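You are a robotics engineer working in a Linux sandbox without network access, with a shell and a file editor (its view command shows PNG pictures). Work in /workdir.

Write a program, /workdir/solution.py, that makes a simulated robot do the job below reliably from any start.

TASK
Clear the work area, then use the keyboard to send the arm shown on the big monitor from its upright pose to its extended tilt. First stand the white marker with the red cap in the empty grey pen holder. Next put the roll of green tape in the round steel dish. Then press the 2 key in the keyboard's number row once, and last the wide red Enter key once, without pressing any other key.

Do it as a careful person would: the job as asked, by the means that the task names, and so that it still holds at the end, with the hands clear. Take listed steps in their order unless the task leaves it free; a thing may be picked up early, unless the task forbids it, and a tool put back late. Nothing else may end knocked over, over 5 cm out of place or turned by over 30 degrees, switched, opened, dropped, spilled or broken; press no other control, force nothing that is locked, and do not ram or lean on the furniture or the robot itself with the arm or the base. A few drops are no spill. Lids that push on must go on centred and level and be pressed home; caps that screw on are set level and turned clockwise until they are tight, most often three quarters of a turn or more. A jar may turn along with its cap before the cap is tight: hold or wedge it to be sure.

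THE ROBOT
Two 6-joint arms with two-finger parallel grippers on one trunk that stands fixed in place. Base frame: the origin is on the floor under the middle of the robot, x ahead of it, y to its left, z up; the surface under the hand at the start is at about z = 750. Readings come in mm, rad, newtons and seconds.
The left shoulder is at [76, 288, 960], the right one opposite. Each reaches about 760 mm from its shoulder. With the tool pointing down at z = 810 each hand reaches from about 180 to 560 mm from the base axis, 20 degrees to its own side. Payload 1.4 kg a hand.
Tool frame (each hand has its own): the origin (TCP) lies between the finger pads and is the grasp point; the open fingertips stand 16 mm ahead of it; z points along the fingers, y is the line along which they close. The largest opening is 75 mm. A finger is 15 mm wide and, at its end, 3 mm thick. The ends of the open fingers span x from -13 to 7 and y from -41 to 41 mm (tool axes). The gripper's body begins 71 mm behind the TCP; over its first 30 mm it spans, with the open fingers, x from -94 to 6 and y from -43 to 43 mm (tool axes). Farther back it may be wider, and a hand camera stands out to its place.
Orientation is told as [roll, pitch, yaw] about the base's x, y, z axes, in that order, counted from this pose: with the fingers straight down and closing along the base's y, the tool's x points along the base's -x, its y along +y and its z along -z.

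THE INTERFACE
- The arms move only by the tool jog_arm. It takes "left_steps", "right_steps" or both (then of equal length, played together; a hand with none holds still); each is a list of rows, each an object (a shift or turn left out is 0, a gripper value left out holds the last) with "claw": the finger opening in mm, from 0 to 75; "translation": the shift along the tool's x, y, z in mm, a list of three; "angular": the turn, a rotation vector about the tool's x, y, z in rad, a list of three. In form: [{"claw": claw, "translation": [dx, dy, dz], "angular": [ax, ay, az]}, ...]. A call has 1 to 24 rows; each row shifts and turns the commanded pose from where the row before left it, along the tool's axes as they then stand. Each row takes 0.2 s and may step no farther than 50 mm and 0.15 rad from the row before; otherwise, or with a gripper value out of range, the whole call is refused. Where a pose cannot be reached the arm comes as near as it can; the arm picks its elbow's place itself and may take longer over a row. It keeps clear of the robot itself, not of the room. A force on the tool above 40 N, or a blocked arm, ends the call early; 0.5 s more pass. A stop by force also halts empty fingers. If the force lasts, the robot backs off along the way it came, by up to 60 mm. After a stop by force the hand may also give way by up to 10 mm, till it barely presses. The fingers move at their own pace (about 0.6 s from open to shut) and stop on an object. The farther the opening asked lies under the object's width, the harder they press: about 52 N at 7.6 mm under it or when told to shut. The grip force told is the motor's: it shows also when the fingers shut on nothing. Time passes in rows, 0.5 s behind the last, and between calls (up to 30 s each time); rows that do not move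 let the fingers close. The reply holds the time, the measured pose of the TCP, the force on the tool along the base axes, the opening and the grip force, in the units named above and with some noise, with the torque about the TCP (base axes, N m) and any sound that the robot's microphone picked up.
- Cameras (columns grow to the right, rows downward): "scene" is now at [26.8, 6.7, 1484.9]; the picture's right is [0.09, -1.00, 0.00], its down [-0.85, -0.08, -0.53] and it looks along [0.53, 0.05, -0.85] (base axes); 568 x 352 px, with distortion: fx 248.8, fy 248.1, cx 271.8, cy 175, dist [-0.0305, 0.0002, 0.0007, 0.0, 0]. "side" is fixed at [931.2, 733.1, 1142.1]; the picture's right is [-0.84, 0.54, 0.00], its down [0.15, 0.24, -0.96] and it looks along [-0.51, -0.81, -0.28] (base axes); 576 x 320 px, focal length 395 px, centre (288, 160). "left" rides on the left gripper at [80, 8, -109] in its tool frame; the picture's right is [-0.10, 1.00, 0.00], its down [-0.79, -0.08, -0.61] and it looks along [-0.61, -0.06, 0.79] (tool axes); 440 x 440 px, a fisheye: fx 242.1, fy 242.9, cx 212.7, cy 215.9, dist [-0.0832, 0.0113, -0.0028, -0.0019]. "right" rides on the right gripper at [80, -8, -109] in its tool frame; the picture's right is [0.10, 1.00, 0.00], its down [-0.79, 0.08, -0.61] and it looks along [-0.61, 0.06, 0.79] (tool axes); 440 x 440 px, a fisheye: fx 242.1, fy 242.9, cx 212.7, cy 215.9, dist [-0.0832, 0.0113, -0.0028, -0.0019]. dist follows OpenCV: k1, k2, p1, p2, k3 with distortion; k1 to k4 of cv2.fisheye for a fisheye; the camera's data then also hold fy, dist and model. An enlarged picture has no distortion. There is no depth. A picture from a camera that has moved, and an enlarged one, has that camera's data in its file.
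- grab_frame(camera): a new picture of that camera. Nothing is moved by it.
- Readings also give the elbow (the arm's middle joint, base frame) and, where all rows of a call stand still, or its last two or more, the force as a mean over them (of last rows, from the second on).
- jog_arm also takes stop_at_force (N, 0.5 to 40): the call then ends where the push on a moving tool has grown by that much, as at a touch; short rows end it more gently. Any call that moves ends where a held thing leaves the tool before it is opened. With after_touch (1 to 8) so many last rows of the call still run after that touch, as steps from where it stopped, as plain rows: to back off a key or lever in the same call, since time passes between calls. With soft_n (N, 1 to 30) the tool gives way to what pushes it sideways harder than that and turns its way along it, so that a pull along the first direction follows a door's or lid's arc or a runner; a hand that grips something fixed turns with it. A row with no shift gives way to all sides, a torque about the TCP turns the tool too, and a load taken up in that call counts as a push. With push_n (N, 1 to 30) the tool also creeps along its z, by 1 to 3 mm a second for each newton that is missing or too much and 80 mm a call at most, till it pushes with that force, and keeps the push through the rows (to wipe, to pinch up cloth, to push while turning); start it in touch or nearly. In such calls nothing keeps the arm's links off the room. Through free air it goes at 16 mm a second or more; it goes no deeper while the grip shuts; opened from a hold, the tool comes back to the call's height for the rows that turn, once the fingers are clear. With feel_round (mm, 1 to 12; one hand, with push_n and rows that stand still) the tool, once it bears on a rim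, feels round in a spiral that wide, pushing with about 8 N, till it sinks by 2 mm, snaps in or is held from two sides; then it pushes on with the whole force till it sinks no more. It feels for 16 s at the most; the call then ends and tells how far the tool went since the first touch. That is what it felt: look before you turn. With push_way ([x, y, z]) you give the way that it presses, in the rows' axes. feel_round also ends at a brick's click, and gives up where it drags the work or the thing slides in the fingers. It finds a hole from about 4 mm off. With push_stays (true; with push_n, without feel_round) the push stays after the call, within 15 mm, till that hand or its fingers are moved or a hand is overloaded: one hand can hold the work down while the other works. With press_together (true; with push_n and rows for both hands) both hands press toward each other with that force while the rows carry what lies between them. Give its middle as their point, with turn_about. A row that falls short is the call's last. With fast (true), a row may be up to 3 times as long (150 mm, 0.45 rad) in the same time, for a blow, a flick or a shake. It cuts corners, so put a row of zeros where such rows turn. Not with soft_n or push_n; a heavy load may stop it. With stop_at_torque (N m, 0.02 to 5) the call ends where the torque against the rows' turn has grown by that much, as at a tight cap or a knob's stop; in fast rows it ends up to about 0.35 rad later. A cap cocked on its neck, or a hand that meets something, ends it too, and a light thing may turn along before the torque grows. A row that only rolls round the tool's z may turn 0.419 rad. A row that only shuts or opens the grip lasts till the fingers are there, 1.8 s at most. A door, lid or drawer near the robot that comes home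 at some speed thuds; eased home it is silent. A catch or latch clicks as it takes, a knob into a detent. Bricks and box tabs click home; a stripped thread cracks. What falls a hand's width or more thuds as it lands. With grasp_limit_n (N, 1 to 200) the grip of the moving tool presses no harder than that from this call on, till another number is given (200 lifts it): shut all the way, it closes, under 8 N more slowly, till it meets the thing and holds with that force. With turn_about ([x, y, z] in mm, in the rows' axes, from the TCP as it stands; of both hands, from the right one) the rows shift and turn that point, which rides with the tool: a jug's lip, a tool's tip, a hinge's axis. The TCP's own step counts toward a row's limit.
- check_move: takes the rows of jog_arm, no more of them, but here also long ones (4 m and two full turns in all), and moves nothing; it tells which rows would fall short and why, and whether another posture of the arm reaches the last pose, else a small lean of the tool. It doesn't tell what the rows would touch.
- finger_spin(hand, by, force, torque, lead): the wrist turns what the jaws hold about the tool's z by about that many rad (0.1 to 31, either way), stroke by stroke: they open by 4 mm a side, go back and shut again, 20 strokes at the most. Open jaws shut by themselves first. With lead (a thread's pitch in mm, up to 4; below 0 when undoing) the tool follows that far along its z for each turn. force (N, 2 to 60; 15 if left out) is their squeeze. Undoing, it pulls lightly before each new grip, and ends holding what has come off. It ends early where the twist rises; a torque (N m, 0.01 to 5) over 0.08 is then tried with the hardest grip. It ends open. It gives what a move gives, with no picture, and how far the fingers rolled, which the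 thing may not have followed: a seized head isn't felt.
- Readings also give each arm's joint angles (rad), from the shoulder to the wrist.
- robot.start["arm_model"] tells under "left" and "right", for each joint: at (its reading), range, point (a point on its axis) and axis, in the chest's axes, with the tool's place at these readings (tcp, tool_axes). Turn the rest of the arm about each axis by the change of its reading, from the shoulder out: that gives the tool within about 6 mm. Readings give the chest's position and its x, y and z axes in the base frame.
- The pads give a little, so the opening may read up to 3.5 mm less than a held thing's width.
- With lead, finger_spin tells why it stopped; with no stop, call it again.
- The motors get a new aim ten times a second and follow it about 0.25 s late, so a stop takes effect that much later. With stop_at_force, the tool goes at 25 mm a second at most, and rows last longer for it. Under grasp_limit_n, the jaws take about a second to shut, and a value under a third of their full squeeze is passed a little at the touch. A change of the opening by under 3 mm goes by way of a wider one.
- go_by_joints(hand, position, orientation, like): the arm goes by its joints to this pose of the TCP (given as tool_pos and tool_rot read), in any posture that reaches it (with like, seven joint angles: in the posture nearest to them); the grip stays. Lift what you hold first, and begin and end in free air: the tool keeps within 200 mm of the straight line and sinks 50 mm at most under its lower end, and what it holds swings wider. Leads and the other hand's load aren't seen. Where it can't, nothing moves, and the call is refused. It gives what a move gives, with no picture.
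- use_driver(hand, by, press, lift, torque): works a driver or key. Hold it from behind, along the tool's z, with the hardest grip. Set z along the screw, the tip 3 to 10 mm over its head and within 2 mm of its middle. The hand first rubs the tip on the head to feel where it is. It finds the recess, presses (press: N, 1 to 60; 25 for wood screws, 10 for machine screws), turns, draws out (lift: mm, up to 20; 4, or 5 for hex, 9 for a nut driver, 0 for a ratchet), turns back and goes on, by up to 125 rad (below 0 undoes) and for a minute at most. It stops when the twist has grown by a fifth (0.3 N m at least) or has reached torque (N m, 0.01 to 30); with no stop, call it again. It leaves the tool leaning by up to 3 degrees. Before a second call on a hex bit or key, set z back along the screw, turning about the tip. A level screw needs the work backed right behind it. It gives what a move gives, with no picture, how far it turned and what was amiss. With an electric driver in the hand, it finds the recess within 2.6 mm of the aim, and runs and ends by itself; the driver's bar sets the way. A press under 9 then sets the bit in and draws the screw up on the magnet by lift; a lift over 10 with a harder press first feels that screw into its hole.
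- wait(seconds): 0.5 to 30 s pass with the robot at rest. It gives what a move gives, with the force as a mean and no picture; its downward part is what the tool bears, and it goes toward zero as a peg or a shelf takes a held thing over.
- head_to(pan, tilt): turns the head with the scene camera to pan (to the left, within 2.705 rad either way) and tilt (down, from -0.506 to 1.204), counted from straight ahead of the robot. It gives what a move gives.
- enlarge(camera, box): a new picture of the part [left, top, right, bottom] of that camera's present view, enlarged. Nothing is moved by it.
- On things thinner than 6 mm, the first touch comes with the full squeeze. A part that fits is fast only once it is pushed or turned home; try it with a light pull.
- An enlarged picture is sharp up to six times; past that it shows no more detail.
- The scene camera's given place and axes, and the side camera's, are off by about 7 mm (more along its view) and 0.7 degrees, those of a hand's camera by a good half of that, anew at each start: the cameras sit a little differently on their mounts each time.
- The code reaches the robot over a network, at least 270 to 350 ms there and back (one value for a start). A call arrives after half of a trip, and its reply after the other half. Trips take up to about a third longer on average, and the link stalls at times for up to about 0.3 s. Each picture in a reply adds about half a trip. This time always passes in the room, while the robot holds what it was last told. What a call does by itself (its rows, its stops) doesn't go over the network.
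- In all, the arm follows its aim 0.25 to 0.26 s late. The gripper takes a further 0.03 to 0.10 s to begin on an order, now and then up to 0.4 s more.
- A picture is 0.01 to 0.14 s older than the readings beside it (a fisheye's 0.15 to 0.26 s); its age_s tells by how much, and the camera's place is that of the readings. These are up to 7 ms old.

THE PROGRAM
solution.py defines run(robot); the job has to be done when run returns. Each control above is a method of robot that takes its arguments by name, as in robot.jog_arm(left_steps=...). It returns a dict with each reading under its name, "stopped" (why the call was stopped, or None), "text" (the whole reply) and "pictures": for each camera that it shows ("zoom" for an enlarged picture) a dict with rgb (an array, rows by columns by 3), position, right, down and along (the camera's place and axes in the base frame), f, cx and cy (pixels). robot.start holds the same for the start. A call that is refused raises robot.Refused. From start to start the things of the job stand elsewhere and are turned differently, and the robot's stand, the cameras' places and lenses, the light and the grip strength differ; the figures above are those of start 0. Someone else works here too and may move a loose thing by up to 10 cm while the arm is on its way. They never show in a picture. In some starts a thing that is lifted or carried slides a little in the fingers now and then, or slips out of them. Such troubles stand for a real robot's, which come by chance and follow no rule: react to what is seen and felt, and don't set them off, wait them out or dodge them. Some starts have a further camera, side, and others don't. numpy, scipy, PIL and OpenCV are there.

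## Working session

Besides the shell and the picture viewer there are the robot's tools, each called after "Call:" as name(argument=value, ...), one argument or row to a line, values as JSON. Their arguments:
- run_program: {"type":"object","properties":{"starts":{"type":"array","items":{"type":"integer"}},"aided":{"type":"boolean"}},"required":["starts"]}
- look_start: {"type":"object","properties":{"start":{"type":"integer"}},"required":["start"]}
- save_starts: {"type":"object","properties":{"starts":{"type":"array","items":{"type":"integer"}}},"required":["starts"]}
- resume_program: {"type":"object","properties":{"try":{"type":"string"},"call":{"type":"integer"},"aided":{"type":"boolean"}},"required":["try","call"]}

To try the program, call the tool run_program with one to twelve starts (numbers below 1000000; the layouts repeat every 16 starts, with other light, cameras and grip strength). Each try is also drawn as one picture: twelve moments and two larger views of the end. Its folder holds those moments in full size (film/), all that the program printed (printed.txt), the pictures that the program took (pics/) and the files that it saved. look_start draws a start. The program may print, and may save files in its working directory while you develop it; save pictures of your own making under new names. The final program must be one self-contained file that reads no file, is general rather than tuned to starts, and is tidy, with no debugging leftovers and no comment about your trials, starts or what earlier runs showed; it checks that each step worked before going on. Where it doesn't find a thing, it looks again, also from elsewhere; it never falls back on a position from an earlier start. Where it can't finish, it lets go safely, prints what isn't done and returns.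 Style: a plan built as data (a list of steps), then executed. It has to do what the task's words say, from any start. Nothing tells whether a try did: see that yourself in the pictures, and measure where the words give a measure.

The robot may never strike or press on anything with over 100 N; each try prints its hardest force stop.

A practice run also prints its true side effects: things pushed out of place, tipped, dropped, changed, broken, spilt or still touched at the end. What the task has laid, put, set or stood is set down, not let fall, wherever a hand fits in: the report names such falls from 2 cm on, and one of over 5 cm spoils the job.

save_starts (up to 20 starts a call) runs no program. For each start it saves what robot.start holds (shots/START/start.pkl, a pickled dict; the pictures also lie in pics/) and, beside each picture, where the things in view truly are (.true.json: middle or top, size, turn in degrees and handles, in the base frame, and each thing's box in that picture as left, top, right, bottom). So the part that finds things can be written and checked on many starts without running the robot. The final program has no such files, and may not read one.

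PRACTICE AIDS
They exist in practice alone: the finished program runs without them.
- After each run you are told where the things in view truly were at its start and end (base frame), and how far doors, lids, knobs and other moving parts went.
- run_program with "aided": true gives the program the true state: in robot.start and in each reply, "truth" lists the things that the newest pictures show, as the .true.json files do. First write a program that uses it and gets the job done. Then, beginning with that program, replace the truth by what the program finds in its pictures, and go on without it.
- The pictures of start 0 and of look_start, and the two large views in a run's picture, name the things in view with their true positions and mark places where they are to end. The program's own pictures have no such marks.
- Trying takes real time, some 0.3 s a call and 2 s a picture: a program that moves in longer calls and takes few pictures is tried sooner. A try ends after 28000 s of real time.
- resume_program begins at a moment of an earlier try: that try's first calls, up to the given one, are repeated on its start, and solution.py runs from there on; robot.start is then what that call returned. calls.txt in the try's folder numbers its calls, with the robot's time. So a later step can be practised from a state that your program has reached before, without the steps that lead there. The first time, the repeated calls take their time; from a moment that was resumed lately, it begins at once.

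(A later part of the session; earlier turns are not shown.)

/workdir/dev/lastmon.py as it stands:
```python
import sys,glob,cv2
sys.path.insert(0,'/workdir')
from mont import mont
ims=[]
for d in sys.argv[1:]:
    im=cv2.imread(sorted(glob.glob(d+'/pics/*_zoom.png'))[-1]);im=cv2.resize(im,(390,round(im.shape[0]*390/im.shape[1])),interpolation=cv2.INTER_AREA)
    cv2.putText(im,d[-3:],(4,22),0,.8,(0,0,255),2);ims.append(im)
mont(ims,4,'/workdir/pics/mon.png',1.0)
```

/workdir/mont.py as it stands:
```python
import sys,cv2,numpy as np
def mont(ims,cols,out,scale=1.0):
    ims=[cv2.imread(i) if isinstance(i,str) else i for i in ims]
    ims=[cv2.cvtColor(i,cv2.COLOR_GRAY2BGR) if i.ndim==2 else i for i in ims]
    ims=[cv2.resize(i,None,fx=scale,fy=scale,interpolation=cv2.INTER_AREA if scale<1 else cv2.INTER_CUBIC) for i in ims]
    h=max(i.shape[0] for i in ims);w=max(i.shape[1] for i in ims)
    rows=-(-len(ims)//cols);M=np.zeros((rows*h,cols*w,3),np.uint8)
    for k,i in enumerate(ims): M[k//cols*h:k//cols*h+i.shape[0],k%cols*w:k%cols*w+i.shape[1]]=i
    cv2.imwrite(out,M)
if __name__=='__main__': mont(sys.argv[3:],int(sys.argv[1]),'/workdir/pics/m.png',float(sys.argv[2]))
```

Call:
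run_program(
  starts=[134,135,136,137,138,139],
)

```text
start 134: the program ran to its end; ended at 331 s after 203 calls; force stops 0; side effects: none; picture: runs/043_start134/film.png
truly, at the start (base frame, mm): marker pen middle [702.0, -226.0, 759.0], turned 28.0 degrees; pen holder middle [543.0, -305.0, 797.0], turned 150.0 degrees; insulating tape middle [632.0, 70.0, 775.0], turned -45.0 degrees; steel parts dish middle [463.0, 237.0, 771.0], turned -45.0 degrees; two key middle [265.0, 260.0, 786.0], slid to -0.0 (shut 0.0, open 4.0); enter key middle [391.0, 80.0, 783.0], slid to -0.0 (shut 0.0, open 4.0); f four key middle [323.0, 237.0, 788.0], slid to -0.0 (shut 0.0, open 4.0); f five key middle [343.0, 217.0, 788.0], slid to -0.0 (shut 0.0, open 4.0); f three key middle [310.0, 250.0, 788.0], slid to -0.0 (shut 0.0, open 4.0); f six key middle [357.0, 203.0, 788.0], slid to -0.0 (shut 0.0, open 4.0); f two key middle [296.0, 264.0, 788.0], slid to -0.0 (shut 0.0, open 4.0); tissue middle [403.0, 360.0, 750.0], its own corners [[327.0, 353.0, 750.0], [420.0, 286.0, 750.0], [479.0, 366.0, 750.0], [386.0, 434.0, 750.0]], 100% lying open; phone middle [425.0, 366.0, 754.0], turned -36.0 degrees; f seven key middle [370.0, 190.0, 788.0], slid to -0.0 (shut 0.0, open 4.0); f one key middle [283.0, 277.0, 788.0], slid to -0.0 (shut 0.0, open 4.0); five key middle [306.0, 219.0, 786.0], slid to -0.0 (shut 0.0, open 4.0)
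truly, at the end (base frame, mm): marker pen middle [540.0, -304.0, 821.0], turned 65.0 degrees; pen holder middle [543.0, -305.0, 797.0], turned 150.0 degrees; insulating tape middle [466.0, 236.0, 773.0], turned -15.0 degrees; steel parts dish middle [463.0, 237.0, 771.0], turned -45.0 degrees; two key middle [265.0, 260.0, 786.0], slid to -0.0 (shut 0.0, open 4.0); enter key middle [391.0, 80.0, 783.0], slid to -0.0 (shut 0.0, open 4.0); crumpled tissue middle [340.0, 407.0, 764.0], its own corners [[293.0, 381.0, 750.0], [366.0, 367.0, 752.0], [390.0, 424.0, 753.0], [312.0, 454.0, 754.0]], 82% lying open; charging lead middle [348.0, 637.0, 769.0]; escape key middle [256.0, 304.0, 788.0], slid to -0.0 (shut 0.0, open 4.0); spare lead middle [375.0, 628.0, 767.0]; backtick key middle [238.0, 287.0, 786.0], slid to -0.0 (shut 0.0, open 4.0); phone middle [406.0, 524.0, 756.0], turned -15.0 degrees; one key middle [252.0, 273.0, 786.0], slid to -0.0 (shut 0.0, open 4.0); tab key middle [228.0, 270.0, 784.0], slid to -0.0 (shut 0.0, open 4.0); f one key middle [283.0, 277.0, 788.0], slid to -0.0 (shut 0.0, open 4.0); caps lock key middle [216.0, 255.0, 783.0], slid to -0.0 (shut 0.0, open 4.0)
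truly, parts that move: two key slides from 0 (shut) to 4 (open) mm: -0 at the start, -0 to -0 on the way, -0 at the end; enter key slides from 0 (shut) to 4 (open) mm: -0 at the start, -0 to -0 on the way, -0 at the end; f four key slides from 0 (shut) to 4 (open) mm: -0 at the start, -0 to -0 on the way, -0 at the end; f five key slides from 0 (shut) to 4 (open) mm: -0 at the start, -0 to -0 on the way, -0 at the end; f three key slides from 0 (shut) to 4 (open) mm: -0 at the start, -0 to -0 on the way, -0 at the end; f six key slides from 0 (shut) to 4 (open) mm: -0 at the start, -0 to -0 on the way, -0 at the end; f two key slides from 0 (shut) to 4 (open) mm: -0 at the start, -0 to -0 on the way, -0 at the end; f seven key slides from 0 (shut) to 4 (open) mm: -0 at the start, -0 to -0 on the way, -0 at the end
Done: find the things and calibrate the arms
Done: stand the marker in the pen holder
Done: put the tape in the dish
Done: press the 2 key
Done: press the Enter key

start 135: the program ran to its end; ended at 341 s after 203 calls; force stops 0; side effects: none; picture: runs/043_start135/film.png
truly, at the start (base frame, mm): marker pen middle [493.0, -404.0, 759.0], turned 139.0 degrees; pen holder middle [402.0, -255.0, 797.0], turned 27.0 degrees; insulating tape middle [596.0, -97.0, 775.0], turned -90.0 degrees; steel parts dish middle [611.0, 158.0, 771.0], turned -179.0 degrees; two key middle [471.0, 296.0, 786.0], slid to -0.0 (shut 0.0, open 4.0); enter key middle [433.0, 80.0, 783.0], slid to -0.0 (shut 0.0, open 4.0); function key middle [395.0, 308.0, 780.0], slid to -0.0 (shut 0.0, open 4.0); letter z key middle [414.0, 291.0, 781.0], slid to -0.0 (shut 0.0, open 4.0); alt key middle [395.0, 284.0, 780.0], slid to -0.0 (shut 0.0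, open 4.0); shift key middle [414.0, 322.0, 782.0], slid to -0.0 (shut 0.0, open 4.0); letter x key middle [414.0, 272.0, 781.0], slid to -0.0 (shut 0.0, open 4.0); letter a key middle [433.0, 301.0, 783.0], slid to -0.0 (shut 0.0, open 4.0); letter s key middle [433.0, 282.0, 783.0], slid to -0.0 (shut 0.0, open 4.0); ctrl key middle [395.0, 332.0, 780.0], slid to -0.0 (shut 0.0, open 4.0); caps lock key middle [433.0, 327.0, 783.0], slid to -0.0 (shut 0.0, open 4.0); letter d key middle [433.0, 263.0, 783.0], slid to -0.0 (shut 0.0, open 4.0)
truly, at the end (base frame, mm): marker pen middle [402.0, -255.0, 821.0], turned 81.0 degrees; pen holder middle [402.0, -255.0, 797.0], turned 28.0 degrees; insulating tape middle [612.0, 157.0, 773.0], turned -149.0 degrees; steel parts dish middle [611.0, 158.0, 771.0], turned -179.0 degrees; enter key middle [433.0, 80.0, 783.0], slid to -0.0 (shut 0.0, open 4.0); bolt middle [300.0, -620.0, 759.0], turned -10.0 degrees; bolt middle [290.0, -655.0, 759.0], turned 7.0 degrees; nut middle [375.0, -615.0, 754.0], turned -90.0 degrees; run switch middle [367.0, -711.0, 794.0], turned to -22.0 degrees (shut -22.0, open 22.0); nut middle [385.0, -645.0, 754.0], turned -70.0 degrees; motor test jig middle [385.0, -760.0, 780.0], turned -90.0 degrees; test disc middle [385.0, -800.0, 822.0], turned to -0.0 degrees (shut 0.0, open 360.0); letter c key middle [414.0, 253.0, 781.0], slid to -0.0 (shut 0.0, open 4.0); letter d key middle [433.0, 263.0, 783.0], slid to -0.0 (shut 0.0, open 4.0); letter e key middle [452.0, 268.0, 784.0], slid to -0.0 (shut 0.0, open 4.0); letter v key middle [414.0, 234.0, 781.0], slid to -0.0 (shut 0.0, open 4.0)
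truly, parts that move: two key slides from 0 (shut) to 4 (open) mm: -0 at the start, -0 to -0 on the way, -0 at the end; enter key slides from 0 (shut) to 4 (open) mm: -0 at the start, -0 to -0 on the way, -0 at the end; function key slides from 0 (shut) to 4 (open) mm: -0 at the start, -0 to -0 on the way, -0 at the end; letter z key slides from 0 (shut) to 4 (open) mm: -0 at the start, -0 to -0 on the way, -0 at the end; alt key slides from 0 (shut) to 4 (open) mm: -0 at the start, -0 to -0 on the way, -0 at the end; shift key slides from 0 (shut) to 4 (open) mm: -0 at the start, -0 to -0 on the way, -0 at the end; letter x key slides from 0 (shut) to 4 (open) mm: -0 at the start, -0 to -0 on the way, -0 at the end; letter a key slides from 0 (shut) to 4 (open) mm: -0 at the start, -0 to -0 on the way, -0 at the end
Done: find the things and calibrate the arms
Done: stand the marker in the pen holder
Done: put the tape in the dish
Done: press the 2 key
Done: press the Enter key

start 136: the program ran to its end; ended at 396 s after 231 calls; force stops 0; side effects: none; picture: runs/043_start136/film.png
truly, at the start (base frame, mm): marker pen middle [433.0, -291.0, 759.0], turned 51.0 degrees; pen holder middle [341.0, -117.0, 797.0], turned -113.0 degrees; insulating tape middle [646.0, 3.0, 775.0], turned -90.0 degrees; steel parts dish middle [645.0, 240.0, 771.0], turned -90.0 degrees; two key middle [521.0, 396.0, 786.0], slid to -0.0 (shut 0.0, open 4.0); enter key middle [483.0, 180.0, 783.0], slid to -0.0 (shut 0.0, open 4.0); nut middle [425.0, -515.0, 754.0], turned -90.0 degrees; bolt middle [350.0, -520.0, 759.0], turned -10.0 degrees; washer middle [470.0, -520.0, 751.0], turned -90.0 degrees; nut middle [435.0, -545.0, 754.0], turned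 -70.0 degrees; bolt middle [340.0, -555.0, 759.0], turned 7.0 degrees; washer middle [490.0, -550.0, 751.0], turned -90.0 degrees; run switch middle [417.0, -611.0, 794.0], turned to -22.0 degrees (shut -22.0, open 22.0); left arrow key middle [445.0, 144.0, 780.0], slid to -0.0 (shut 0.0, open 4.0); down arrow key middle [445.0, 125.0, 780.0], slid to -0.0 (shut 0.0, open 4.0); right arrow key middle [445.0, 106.0, 780.0], slid to -0.0 (shut 0.0, open 4.0)
truly, at the end (base frame, mm): marker pen middle [342.0, -121.0, 821.0], turned 55.0 degrees; pen holder middle [341.0, -117.0, 797.0], turned -113.0 degrees; insulating tape middle [642.0, 240.0, 773.0], turned -72.0 degrees; steel parts dish middle [645.0, 240.0, 771.0], turned -90.0 degrees; two key middle [521.0, 396.0, 786.0], slid to -0.0 (shut 0.0, open 4.0); enter key middle [483.0, 180.0, 783.0], slid to -0.0 (shut 0.0, open 4.0); bolt middle [340.0, -555.0, 759.0], turned 7.0 degrees; bolt middle [350.0, -520.0, 759.0], turned -10.0 degrees; run switch middle [417.0, -611.0, 794.0], turned to -22.0 degrees (shut -22.0, open 22.0); nut middle [425.0, -515.0, 754.0], turned -90.0 degrees; nut middle [435.0, -545.0, 754.0], turned -70.0 degrees; test disc middle [435.0, -700.0, 822.0], turned to -0.0 degrees (shut 0.0, open 360.0); shift key middle [464.0, 422.0, 782.0], slid to -0.0 (shut 0.0, open 4.0); motor test jig middle [435.0, -660.0, 780.0], turned -90.0 degrees; washer middle [470.0, -520.0, 751.0], turned -90.0 degrees; washer middle [490.0, -550.0, 751.0], turned -90.0 degrees
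truly, parts that move: two key slides from 0 (shut) to 4 (open) mm: -0 at the start, -0 to -0 on the way, -0 at the end; enter key slides from 0 (shut) to 4 (open) mm: -0 at the start, -0 to -0 on the way, -0 at the end; run switch turns from -22 (shut) to 22 (open) degrees: -22 at the start, -22 to -22 on the way, -22 at the end; left arrow key slides from 0 (shut) to 4 (open) mm: -0 at the start, -0 to -0 on the way, -0 at the end; down arrow key slides from 0 (shut) to 4 (open) mm: -0 at the start, -0 to -0 on the way, -0 at the end; right arrow key slides from 0 (shut) to 4 (open) mm: -0 at the start, -0 to -0 on the way, -0 at the end; ctrl key slides from 0 (shut) to 4 (open) mm: -0 at the start, -0 to -0 on the way, -0 at the end; function key slides from 0 (shut) to 4 (open) mm: -0 at the start, -0 to -0 on the way, -0 at the end
Done: find the things and calibrate the arms
Setback: the right arm stopped: stopped in row 7 (right hand): the held thing left the tool; the commanded pose is now the measured one
Done: stand the marker in the pen holder
Done: put the tape in the dish
Done: press the 2 key
Done: press the Enter key

start 137: the program ran to its end; ended at 317 s after 198 calls; force stops 0; side effects: none; picture: runs/043_start137/film.png
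truly, at the start (base frame, mm): marker pen middle [526.0, -321.0, 759.0], turned -67.0 degrees; pen holder middle [367.0, -197.0, 797.0], turned -35.0 degrees; insulating tape middle [646.0, 3.0, 775.0], turned -90.0 degrees; steel parts dish middle [645.0, 240.0, 771.0], turned -90.0 degrees; two key middle [521.0, 396.0, 786.0], slid to -0.0 (shut 0.0, open 4.0); enter key middle [483.0, 180.0, 783.0], slid to -0.0 (shut 0.0, open 4.0); nut middle [425.0, -515.0, 754.0], turned -90.0 degrees; bolt middle [350.0, -520.0, 759.0], turned -10.0 degrees; washer middle [470.0, -520.0, 751.0], turned -90.0 degrees; nut middle [435.0, -545.0, 754.0], turned -70.0 degrees; bolt middle [340.0, -555.0, 759.0], turned 7.0 degrees; washer middle [490.0, -550.0, 751.0], turned -90.0 degrees; run switch middle [417.0, -611.0, 794.0], turned to -22.0 degrees (shut -22.0, open 22.0); left arrow key middle [445.0, 144.0, 780.0], slid to -0.0 (shut 0.0, open 4.0); right ctrl key middle [445.0, 170.0, 780.0], slid to -0.0 (shut 0.0, open 4.0); down arrow key middle [445.0, 125.0, 780.0], slid to -0.0 (shut 0.0, open 4.0)
truly, at the end (base frame, mm): marker pen middle [366.0, -197.0, 821.0], turned 82.0 degrees; pen holder middle [367.0, -197.0, 797.0], turned -35.0 degrees; insulating tape middle [642.0, 240.0, 773.0], turned -75.0 degrees; steel parts dish middle [645.0, 240.0, 771.0], turned -90.0 degrees; two key middle [521.0, 396.0, 786.0], slid to -0.0 (shut 0.0, open 4.0); enter key middle [483.0, 180.0, 783.0], slid to -0.0 (shut 0.0, open 4.0); bolt middle [340.0, -555.0, 759.0], turned 7.0 degrees; bolt middle [350.0, -520.0, 759.0], turned -10.0 degrees; nut middle [425.0, -515.0, 754.0], turned -90.0 degrees; nut middle [435.0, -545.0, 754.0], turned -70.0 degrees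; ctrl key middle [445.0, 432.0, 780.0], slid to -0.0 (shut 0.0, open 4.0); function key middle [445.0, 408.0, 780.0], slid to -0.0 (shut 0.0, open 4.0); test disc middle [435.0, -700.0, 822.0], turned to -0.0 degrees (shut 0.0, open 360.0); alt key middle [445.0, 384.0, 780.0], slid to -0.0 (shut 0.0, open 4.0); shift key middle [464.0, 422.0, 782.0], slid to -0.0 (shut 0.0, open 4.0); motor test jig middle [435.0, -660.0, 780.0], turned -90.0 degrees
truly, parts that move: two key slides from 0 (shut) to 4 (open) mm: -0 at the start, -0 to -0 on the way, -0 at the end; enter key slides from 0 (shut) to 4 (open) mm: -0 at the start, -0 to -0 on the way, -0 at the end; run switch turns from -22 (shut) to 22 (open) degrees: -22 at the start, -22 to -22 on the way, -22 at the end; left arrow key slides from 0 (shut) to 4 (open) mm: -0 at the start, -0 to -0 on the way, -0 at the end; right ctrl key slides from 0 (shut) to 4 (open) mm: -0 at the start, -0 to -0 on the way, -0 at the end; down arrow key slides from 0 (shut) to 4 (open) mm: -0 at the start, -0 to -0 on the way, -0 at the end; ctrl key slides from 0 (shut) to 4 (open) mm: -0 at the start, -0 to -0 on the way, -0 at the end; function key slides from 0 (shut) to 4 (open) mm: -0 at the start, -0 to -0 on the way, -0 at the end
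Done: find the things and calibrate the arms
Done: stand the marker in the pen holder
Done: put the tape in the dish
Done: press the 2 key
Done: press the Enter key

start 138: the program ran to its end; ended at 377 s after 238 calls; force stops 0; side effects: none; picture: runs/043_start138/film.png
truly, at the start (base frame, mm): marker pen middle [105.0, -658.0, 759.0], turned -139.0 degrees; pen holder middle [25.0, -532.0, 797.0], turned -77.0 degrees; insulating tape middle [424.0, -561.0, 775.0], turned -135.0 degrees; steel parts dish middle [590.0, -392.0, 771.0], turned -135.0 degrees; two key middle [613.0, -194.0, 786.0], slid to -0.0 (shut 0.0, open 4.0); enter key middle [433.0, -321.0, 783.0], slid to -0.0 (shut 0.0, open 4.0); nut middle [-99.0, -771.0, 754.0], turned -135.0 degrees; bolt middle [-156.0, -721.0, 759.0], turned -55.0 degrees; washer middle [-71.0, -806.0, 751.0], turned -135.0 degrees; upper door latch middle [258.0, -915.0, 934.0], turned to 0.0 degrees (shut 0.0, open 90.0); nut middle [-113.0, -799.0, 754.0], turned -115.0 degrees; right arrow key middle [354.0, -346.0, 780.0], slid to -0.0 (shut 0.0, open 4.0); bolt middle [-187.0, -739.0, 759.0], turned -38.0 degrees; washer middle [-78.0, -841.0, 751.0], turned -135.0 degrees; page down key middle [394.0, -386.0, 784.0], slid to -0.0 (shut 0.0, open 4.0); page up key middle [408.0, -400.0, 786.0], slid to -0.0 (shut 0.0, open 4.0)
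truly, at the end (base frame, mm): marker pen middle [25.0, -533.0, 821.0], turned -178.0 degrees; pen holder middle [25.0, -532.0, 797.0], turned -77.0 degrees; insulating tape middle [588.0, -391.0, 773.0], turned -135.0 degrees; steel parts dish middle [590.0, -392.0, 771.0], turned -135.0 degrees; two key middle [613.0, -194.0, 786.0], slid to -0.0 (shut 0.0, open 4.0); enter key middle [433.0, -321.0, 783.0], slid to -0.0 (shut 0.0, open 4.0); page down key middle [394.0, -386.0, 784.0], slid to -0.0 (shut 0.0, open 4.0); right arrow key middle [354.0, -346.0, 780.0], slid to -0.0 (shut 0.0, open 4.0); page up key middle [408.0, -400.0, 786.0], slid to -0.0 (shut 0.0, open 4.0); pause key middle [425.0, -417.0, 788.0], slid to -0.0 (shut 0.0, open 4.0); up arrow key middle [381.0, -346.0, 781.0], slid to -0.0 (shut 0.0, open 4.0); end key middle [408.0, -373.0, 784.0], slid to -0.0 (shut 0.0, open 4.0); down arrow key middle [368.0, -333.0, 780.0], slid to -0.0 (shut 0.0, open 4.0); home key middle [421.0, -386.0, 786.0], slid to -0.0 (shut 0.0, open 4.0); scroll lock key middle [439.0, -404.0, 788.0], slid to -0.0 (shut 0.0, open 4.0); mounting plate middle [445.0, -582.0, 758.0], turned -135.0 degrees
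truly, parts that move: two key slides from 0 (shut) to 4 (open) mm: -0 at the start, -0 to -0 on the way, -0 at the end; enter key slides from 0 (shut) to 4 (open) mm: -0 at the start, -0 to -0 on the way, -0 at the end; upper door latch turns from 0 (shut) to 90 (open) degrees: 0 at the start, 0 to 0 on the way, 0 at the end; right arrow key slides from 0 (shut) to 4 (open) mm: -0 at the start, -0 to -0 on the way, -0 at the end; page down key slides from 0 (shut) to 4 (open) mm: -0 at the start, -0 to -0 on the way, -0 at the end; page up key slides from 0 (shut) to 4 (open) mm: -0 at the start, -0 to -0 on the way, -0 at the end; pause key slides from 0 (shut) to 4 (open) mm: -0 at the start, -0 to -0 on the way, -0 at the end; up arrow key slides from 0 (shut) to 4 (open) mm: -0 at the start, -0 to -0 on the way, -0 at the end
Done: find the things and calibrate the arms
Done: stand the marker in the pen holder
Done: put the tape in the dish
Done: press the 2 key
Done: press the Enter key

start 139: the program ran to its end; ended at 373 s after 210 calls; force stops 0; side effects: none; picture: runs/043_start139/film.png
truly, at the start (base frame, mm): marker pen middle [411.0, -351.0, 759.0], turned -24.0 degrees; pen holder middle [396.0, -259.0, 797.0], turned 141.0 degrees; insulating tape middle [646.0, -47.0, 775.0], turned -90.0 degrees; steel parts dish middle [727.0, 208.0, 771.0], turned -5.0 degrees; two key middle [521.0, 346.0, 786.0], slid to -0.0 (shut 0.0, open 4.0); enter key middle [483.0, 130.0, 783.0], slid to -0.0 (shut 0.0, open 4.0); space key middle [445.0, 263.0, 781.0], slid to -0.0 (shut 0.0, open 4.0); alt key middle [445.0, 334.0, 780.0], slid to -0.0 (shut 0.0, open 4.0); letter c key middle [464.0, 303.0, 781.0], slid to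 -0.0 (shut 0.0, open 4.0); letter v key middle [464.0, 284.0, 781.0], slid to -0.0 (shut 0.0, open 4.0); letter x key middle [464.0, 322.0, 781.0], slid to -0.0 (shut 0.0, open 4.0); letter b key middle [464.0, 265.0, 781.0], slid to -0.0 (shut 0.0, open 4.0); function key middle [445.0, 358.0, 780.0], slid to -0.0 (shut 0.0, open 4.0); letter z key middle [464.0, 341.0, 781.0], slid to -0.0 (shut 0.0, open 4.0); letter n key middle [464.0, 246.0, 781.0], slid to -0.0 (shut 0.0, open 4.0); letter f key middle [483.0, 294.0, 783.0], slid to -0.0 (shut 0.0, open 4.0)
truly, at the end (base frame, mm): marker pen middle [397.0, -262.0, 821.0], turned 59.0 degrees; pen holder middle [396.0, -259.0, 797.0], turned 141.0 degrees; insulating tape middle [727.0, 210.0, 773.0], turned -119.0 degrees; steel parts dish middle [727.0, 208.0, 771.0], turned -5.0 degrees; two key middle [521.0, 346.0, 786.0], slid to -0.0 (shut 0.0, open 4.0); enter key middle [483.0, 130.0, 783.0], slid to -0.0 (shut 0.0, open 4.0); bolt middle [350.0, -570.0, 759.0], turned -10.0 degrees; bolt middle [340.0, -605.0, 759.0], turned 7.0 degrees; nut middle [425.0, -565.0, 754.0], turned -90.0 degrees; ctrl key middle [445.0, 382.0, 780.0], slid to -0.0 (shut 0.0, open 4.0); nut middle [435.0, -595.0, 754.0], turned -70.0 degrees; function key middle [445.0, 358.0, 780.0], slid to -0.0 (shut 0.0, open 4.0); shift key middle [464.0, 372.0, 782.0], slid to -0.0 (shut 0.0, open 4.0); alt key middle [445.0, 334.0, 780.0], slid to -0.0 (shut 0.0, open 4.0); washer middle [470.0, -570.0, 751.0], turned -90.0 degrees; test disc middle [435.0, -750.0, 822.0], turned to -0.0 degrees (shut 0.0, open 360.0)
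truly, parts that move: two key slides from 0 (shut) to 4 (open) mm: -0 at the start, -0 to -0 on the way, -0 at the end; enter key slides from 0 (shut) to 4 (open) mm: -0 at the start, -0 to -0 on the way, -0 at the end; space key slides from 0 (shut) to 4 (open) mm: -0 at the start, -0 to -0 on the way, -0 at the end; alt key slides from 0 (shut) to 4 (open) mm: -0 at the start, -0 to -0 on the way, -0 at the end; letter c key slides from 0 (shut) to 4 (open) mm: -0 at the start, -0 to -0 on the way, -0 at the end; letter v key slides from 0 (shut) to 4 (open) mm: -0 at the start, -0 to -0 on the way, -0 at the end; letter x key slides from 0 (shut) to 4 (open) mm: -0 at the start, -0 to -0 on the way, -0 at the end; letter b key slides from 0 (shut) to 4 (open) mm: -0 at the start, -0 to -0 on the way, -0 at the end
Done: find the things and calibrate the arms
Done: stand the marker in the pen holder
Done: put the tape in the dish
Done: press the 2 key
Done: press the Enter key
```

```bash
cd /workdir && sed -i 's/390/330/g; s/mont(ims,4/mont(ims,5/' dev/lastmon.py && python dev/lastmon.py runs/041_* runs/042_* runs/043_* && cmp solution.py dev/prog.py && echo same
```

```text
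same
```

View /workdir/pics/mon.png

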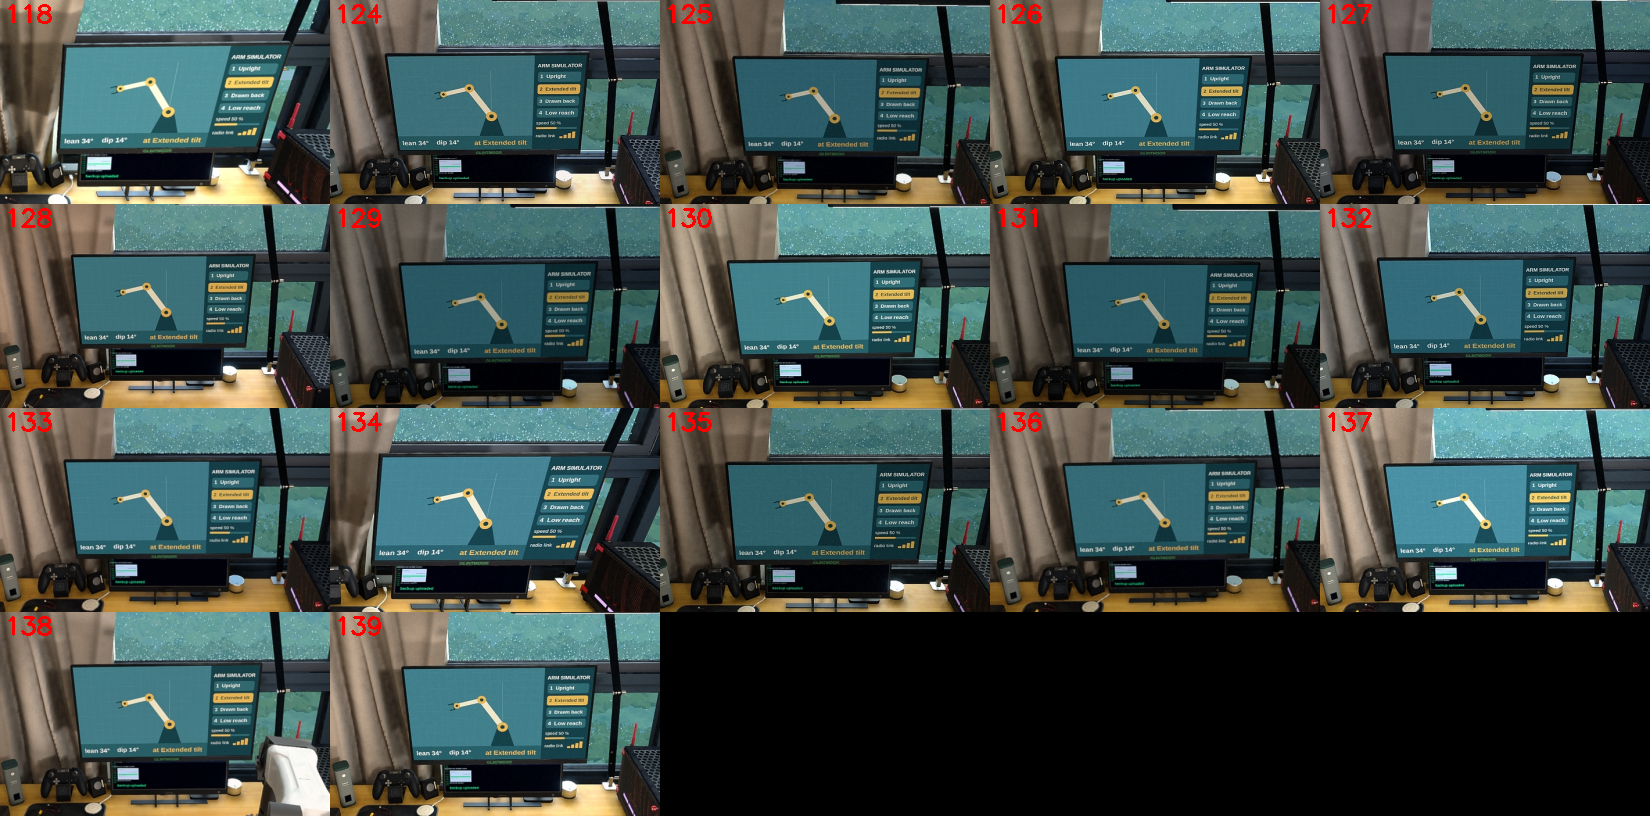

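```bash
cd /workdir && cmp solution.py dev/prog.py && echo same && python3 -m py_compile solution.py && echo compiles && grep -nE "open\(|np\.load|imread|pickle|truth" solution.py; wc -l solution.py
```

```text
same
compiles
1809 solution.py
```

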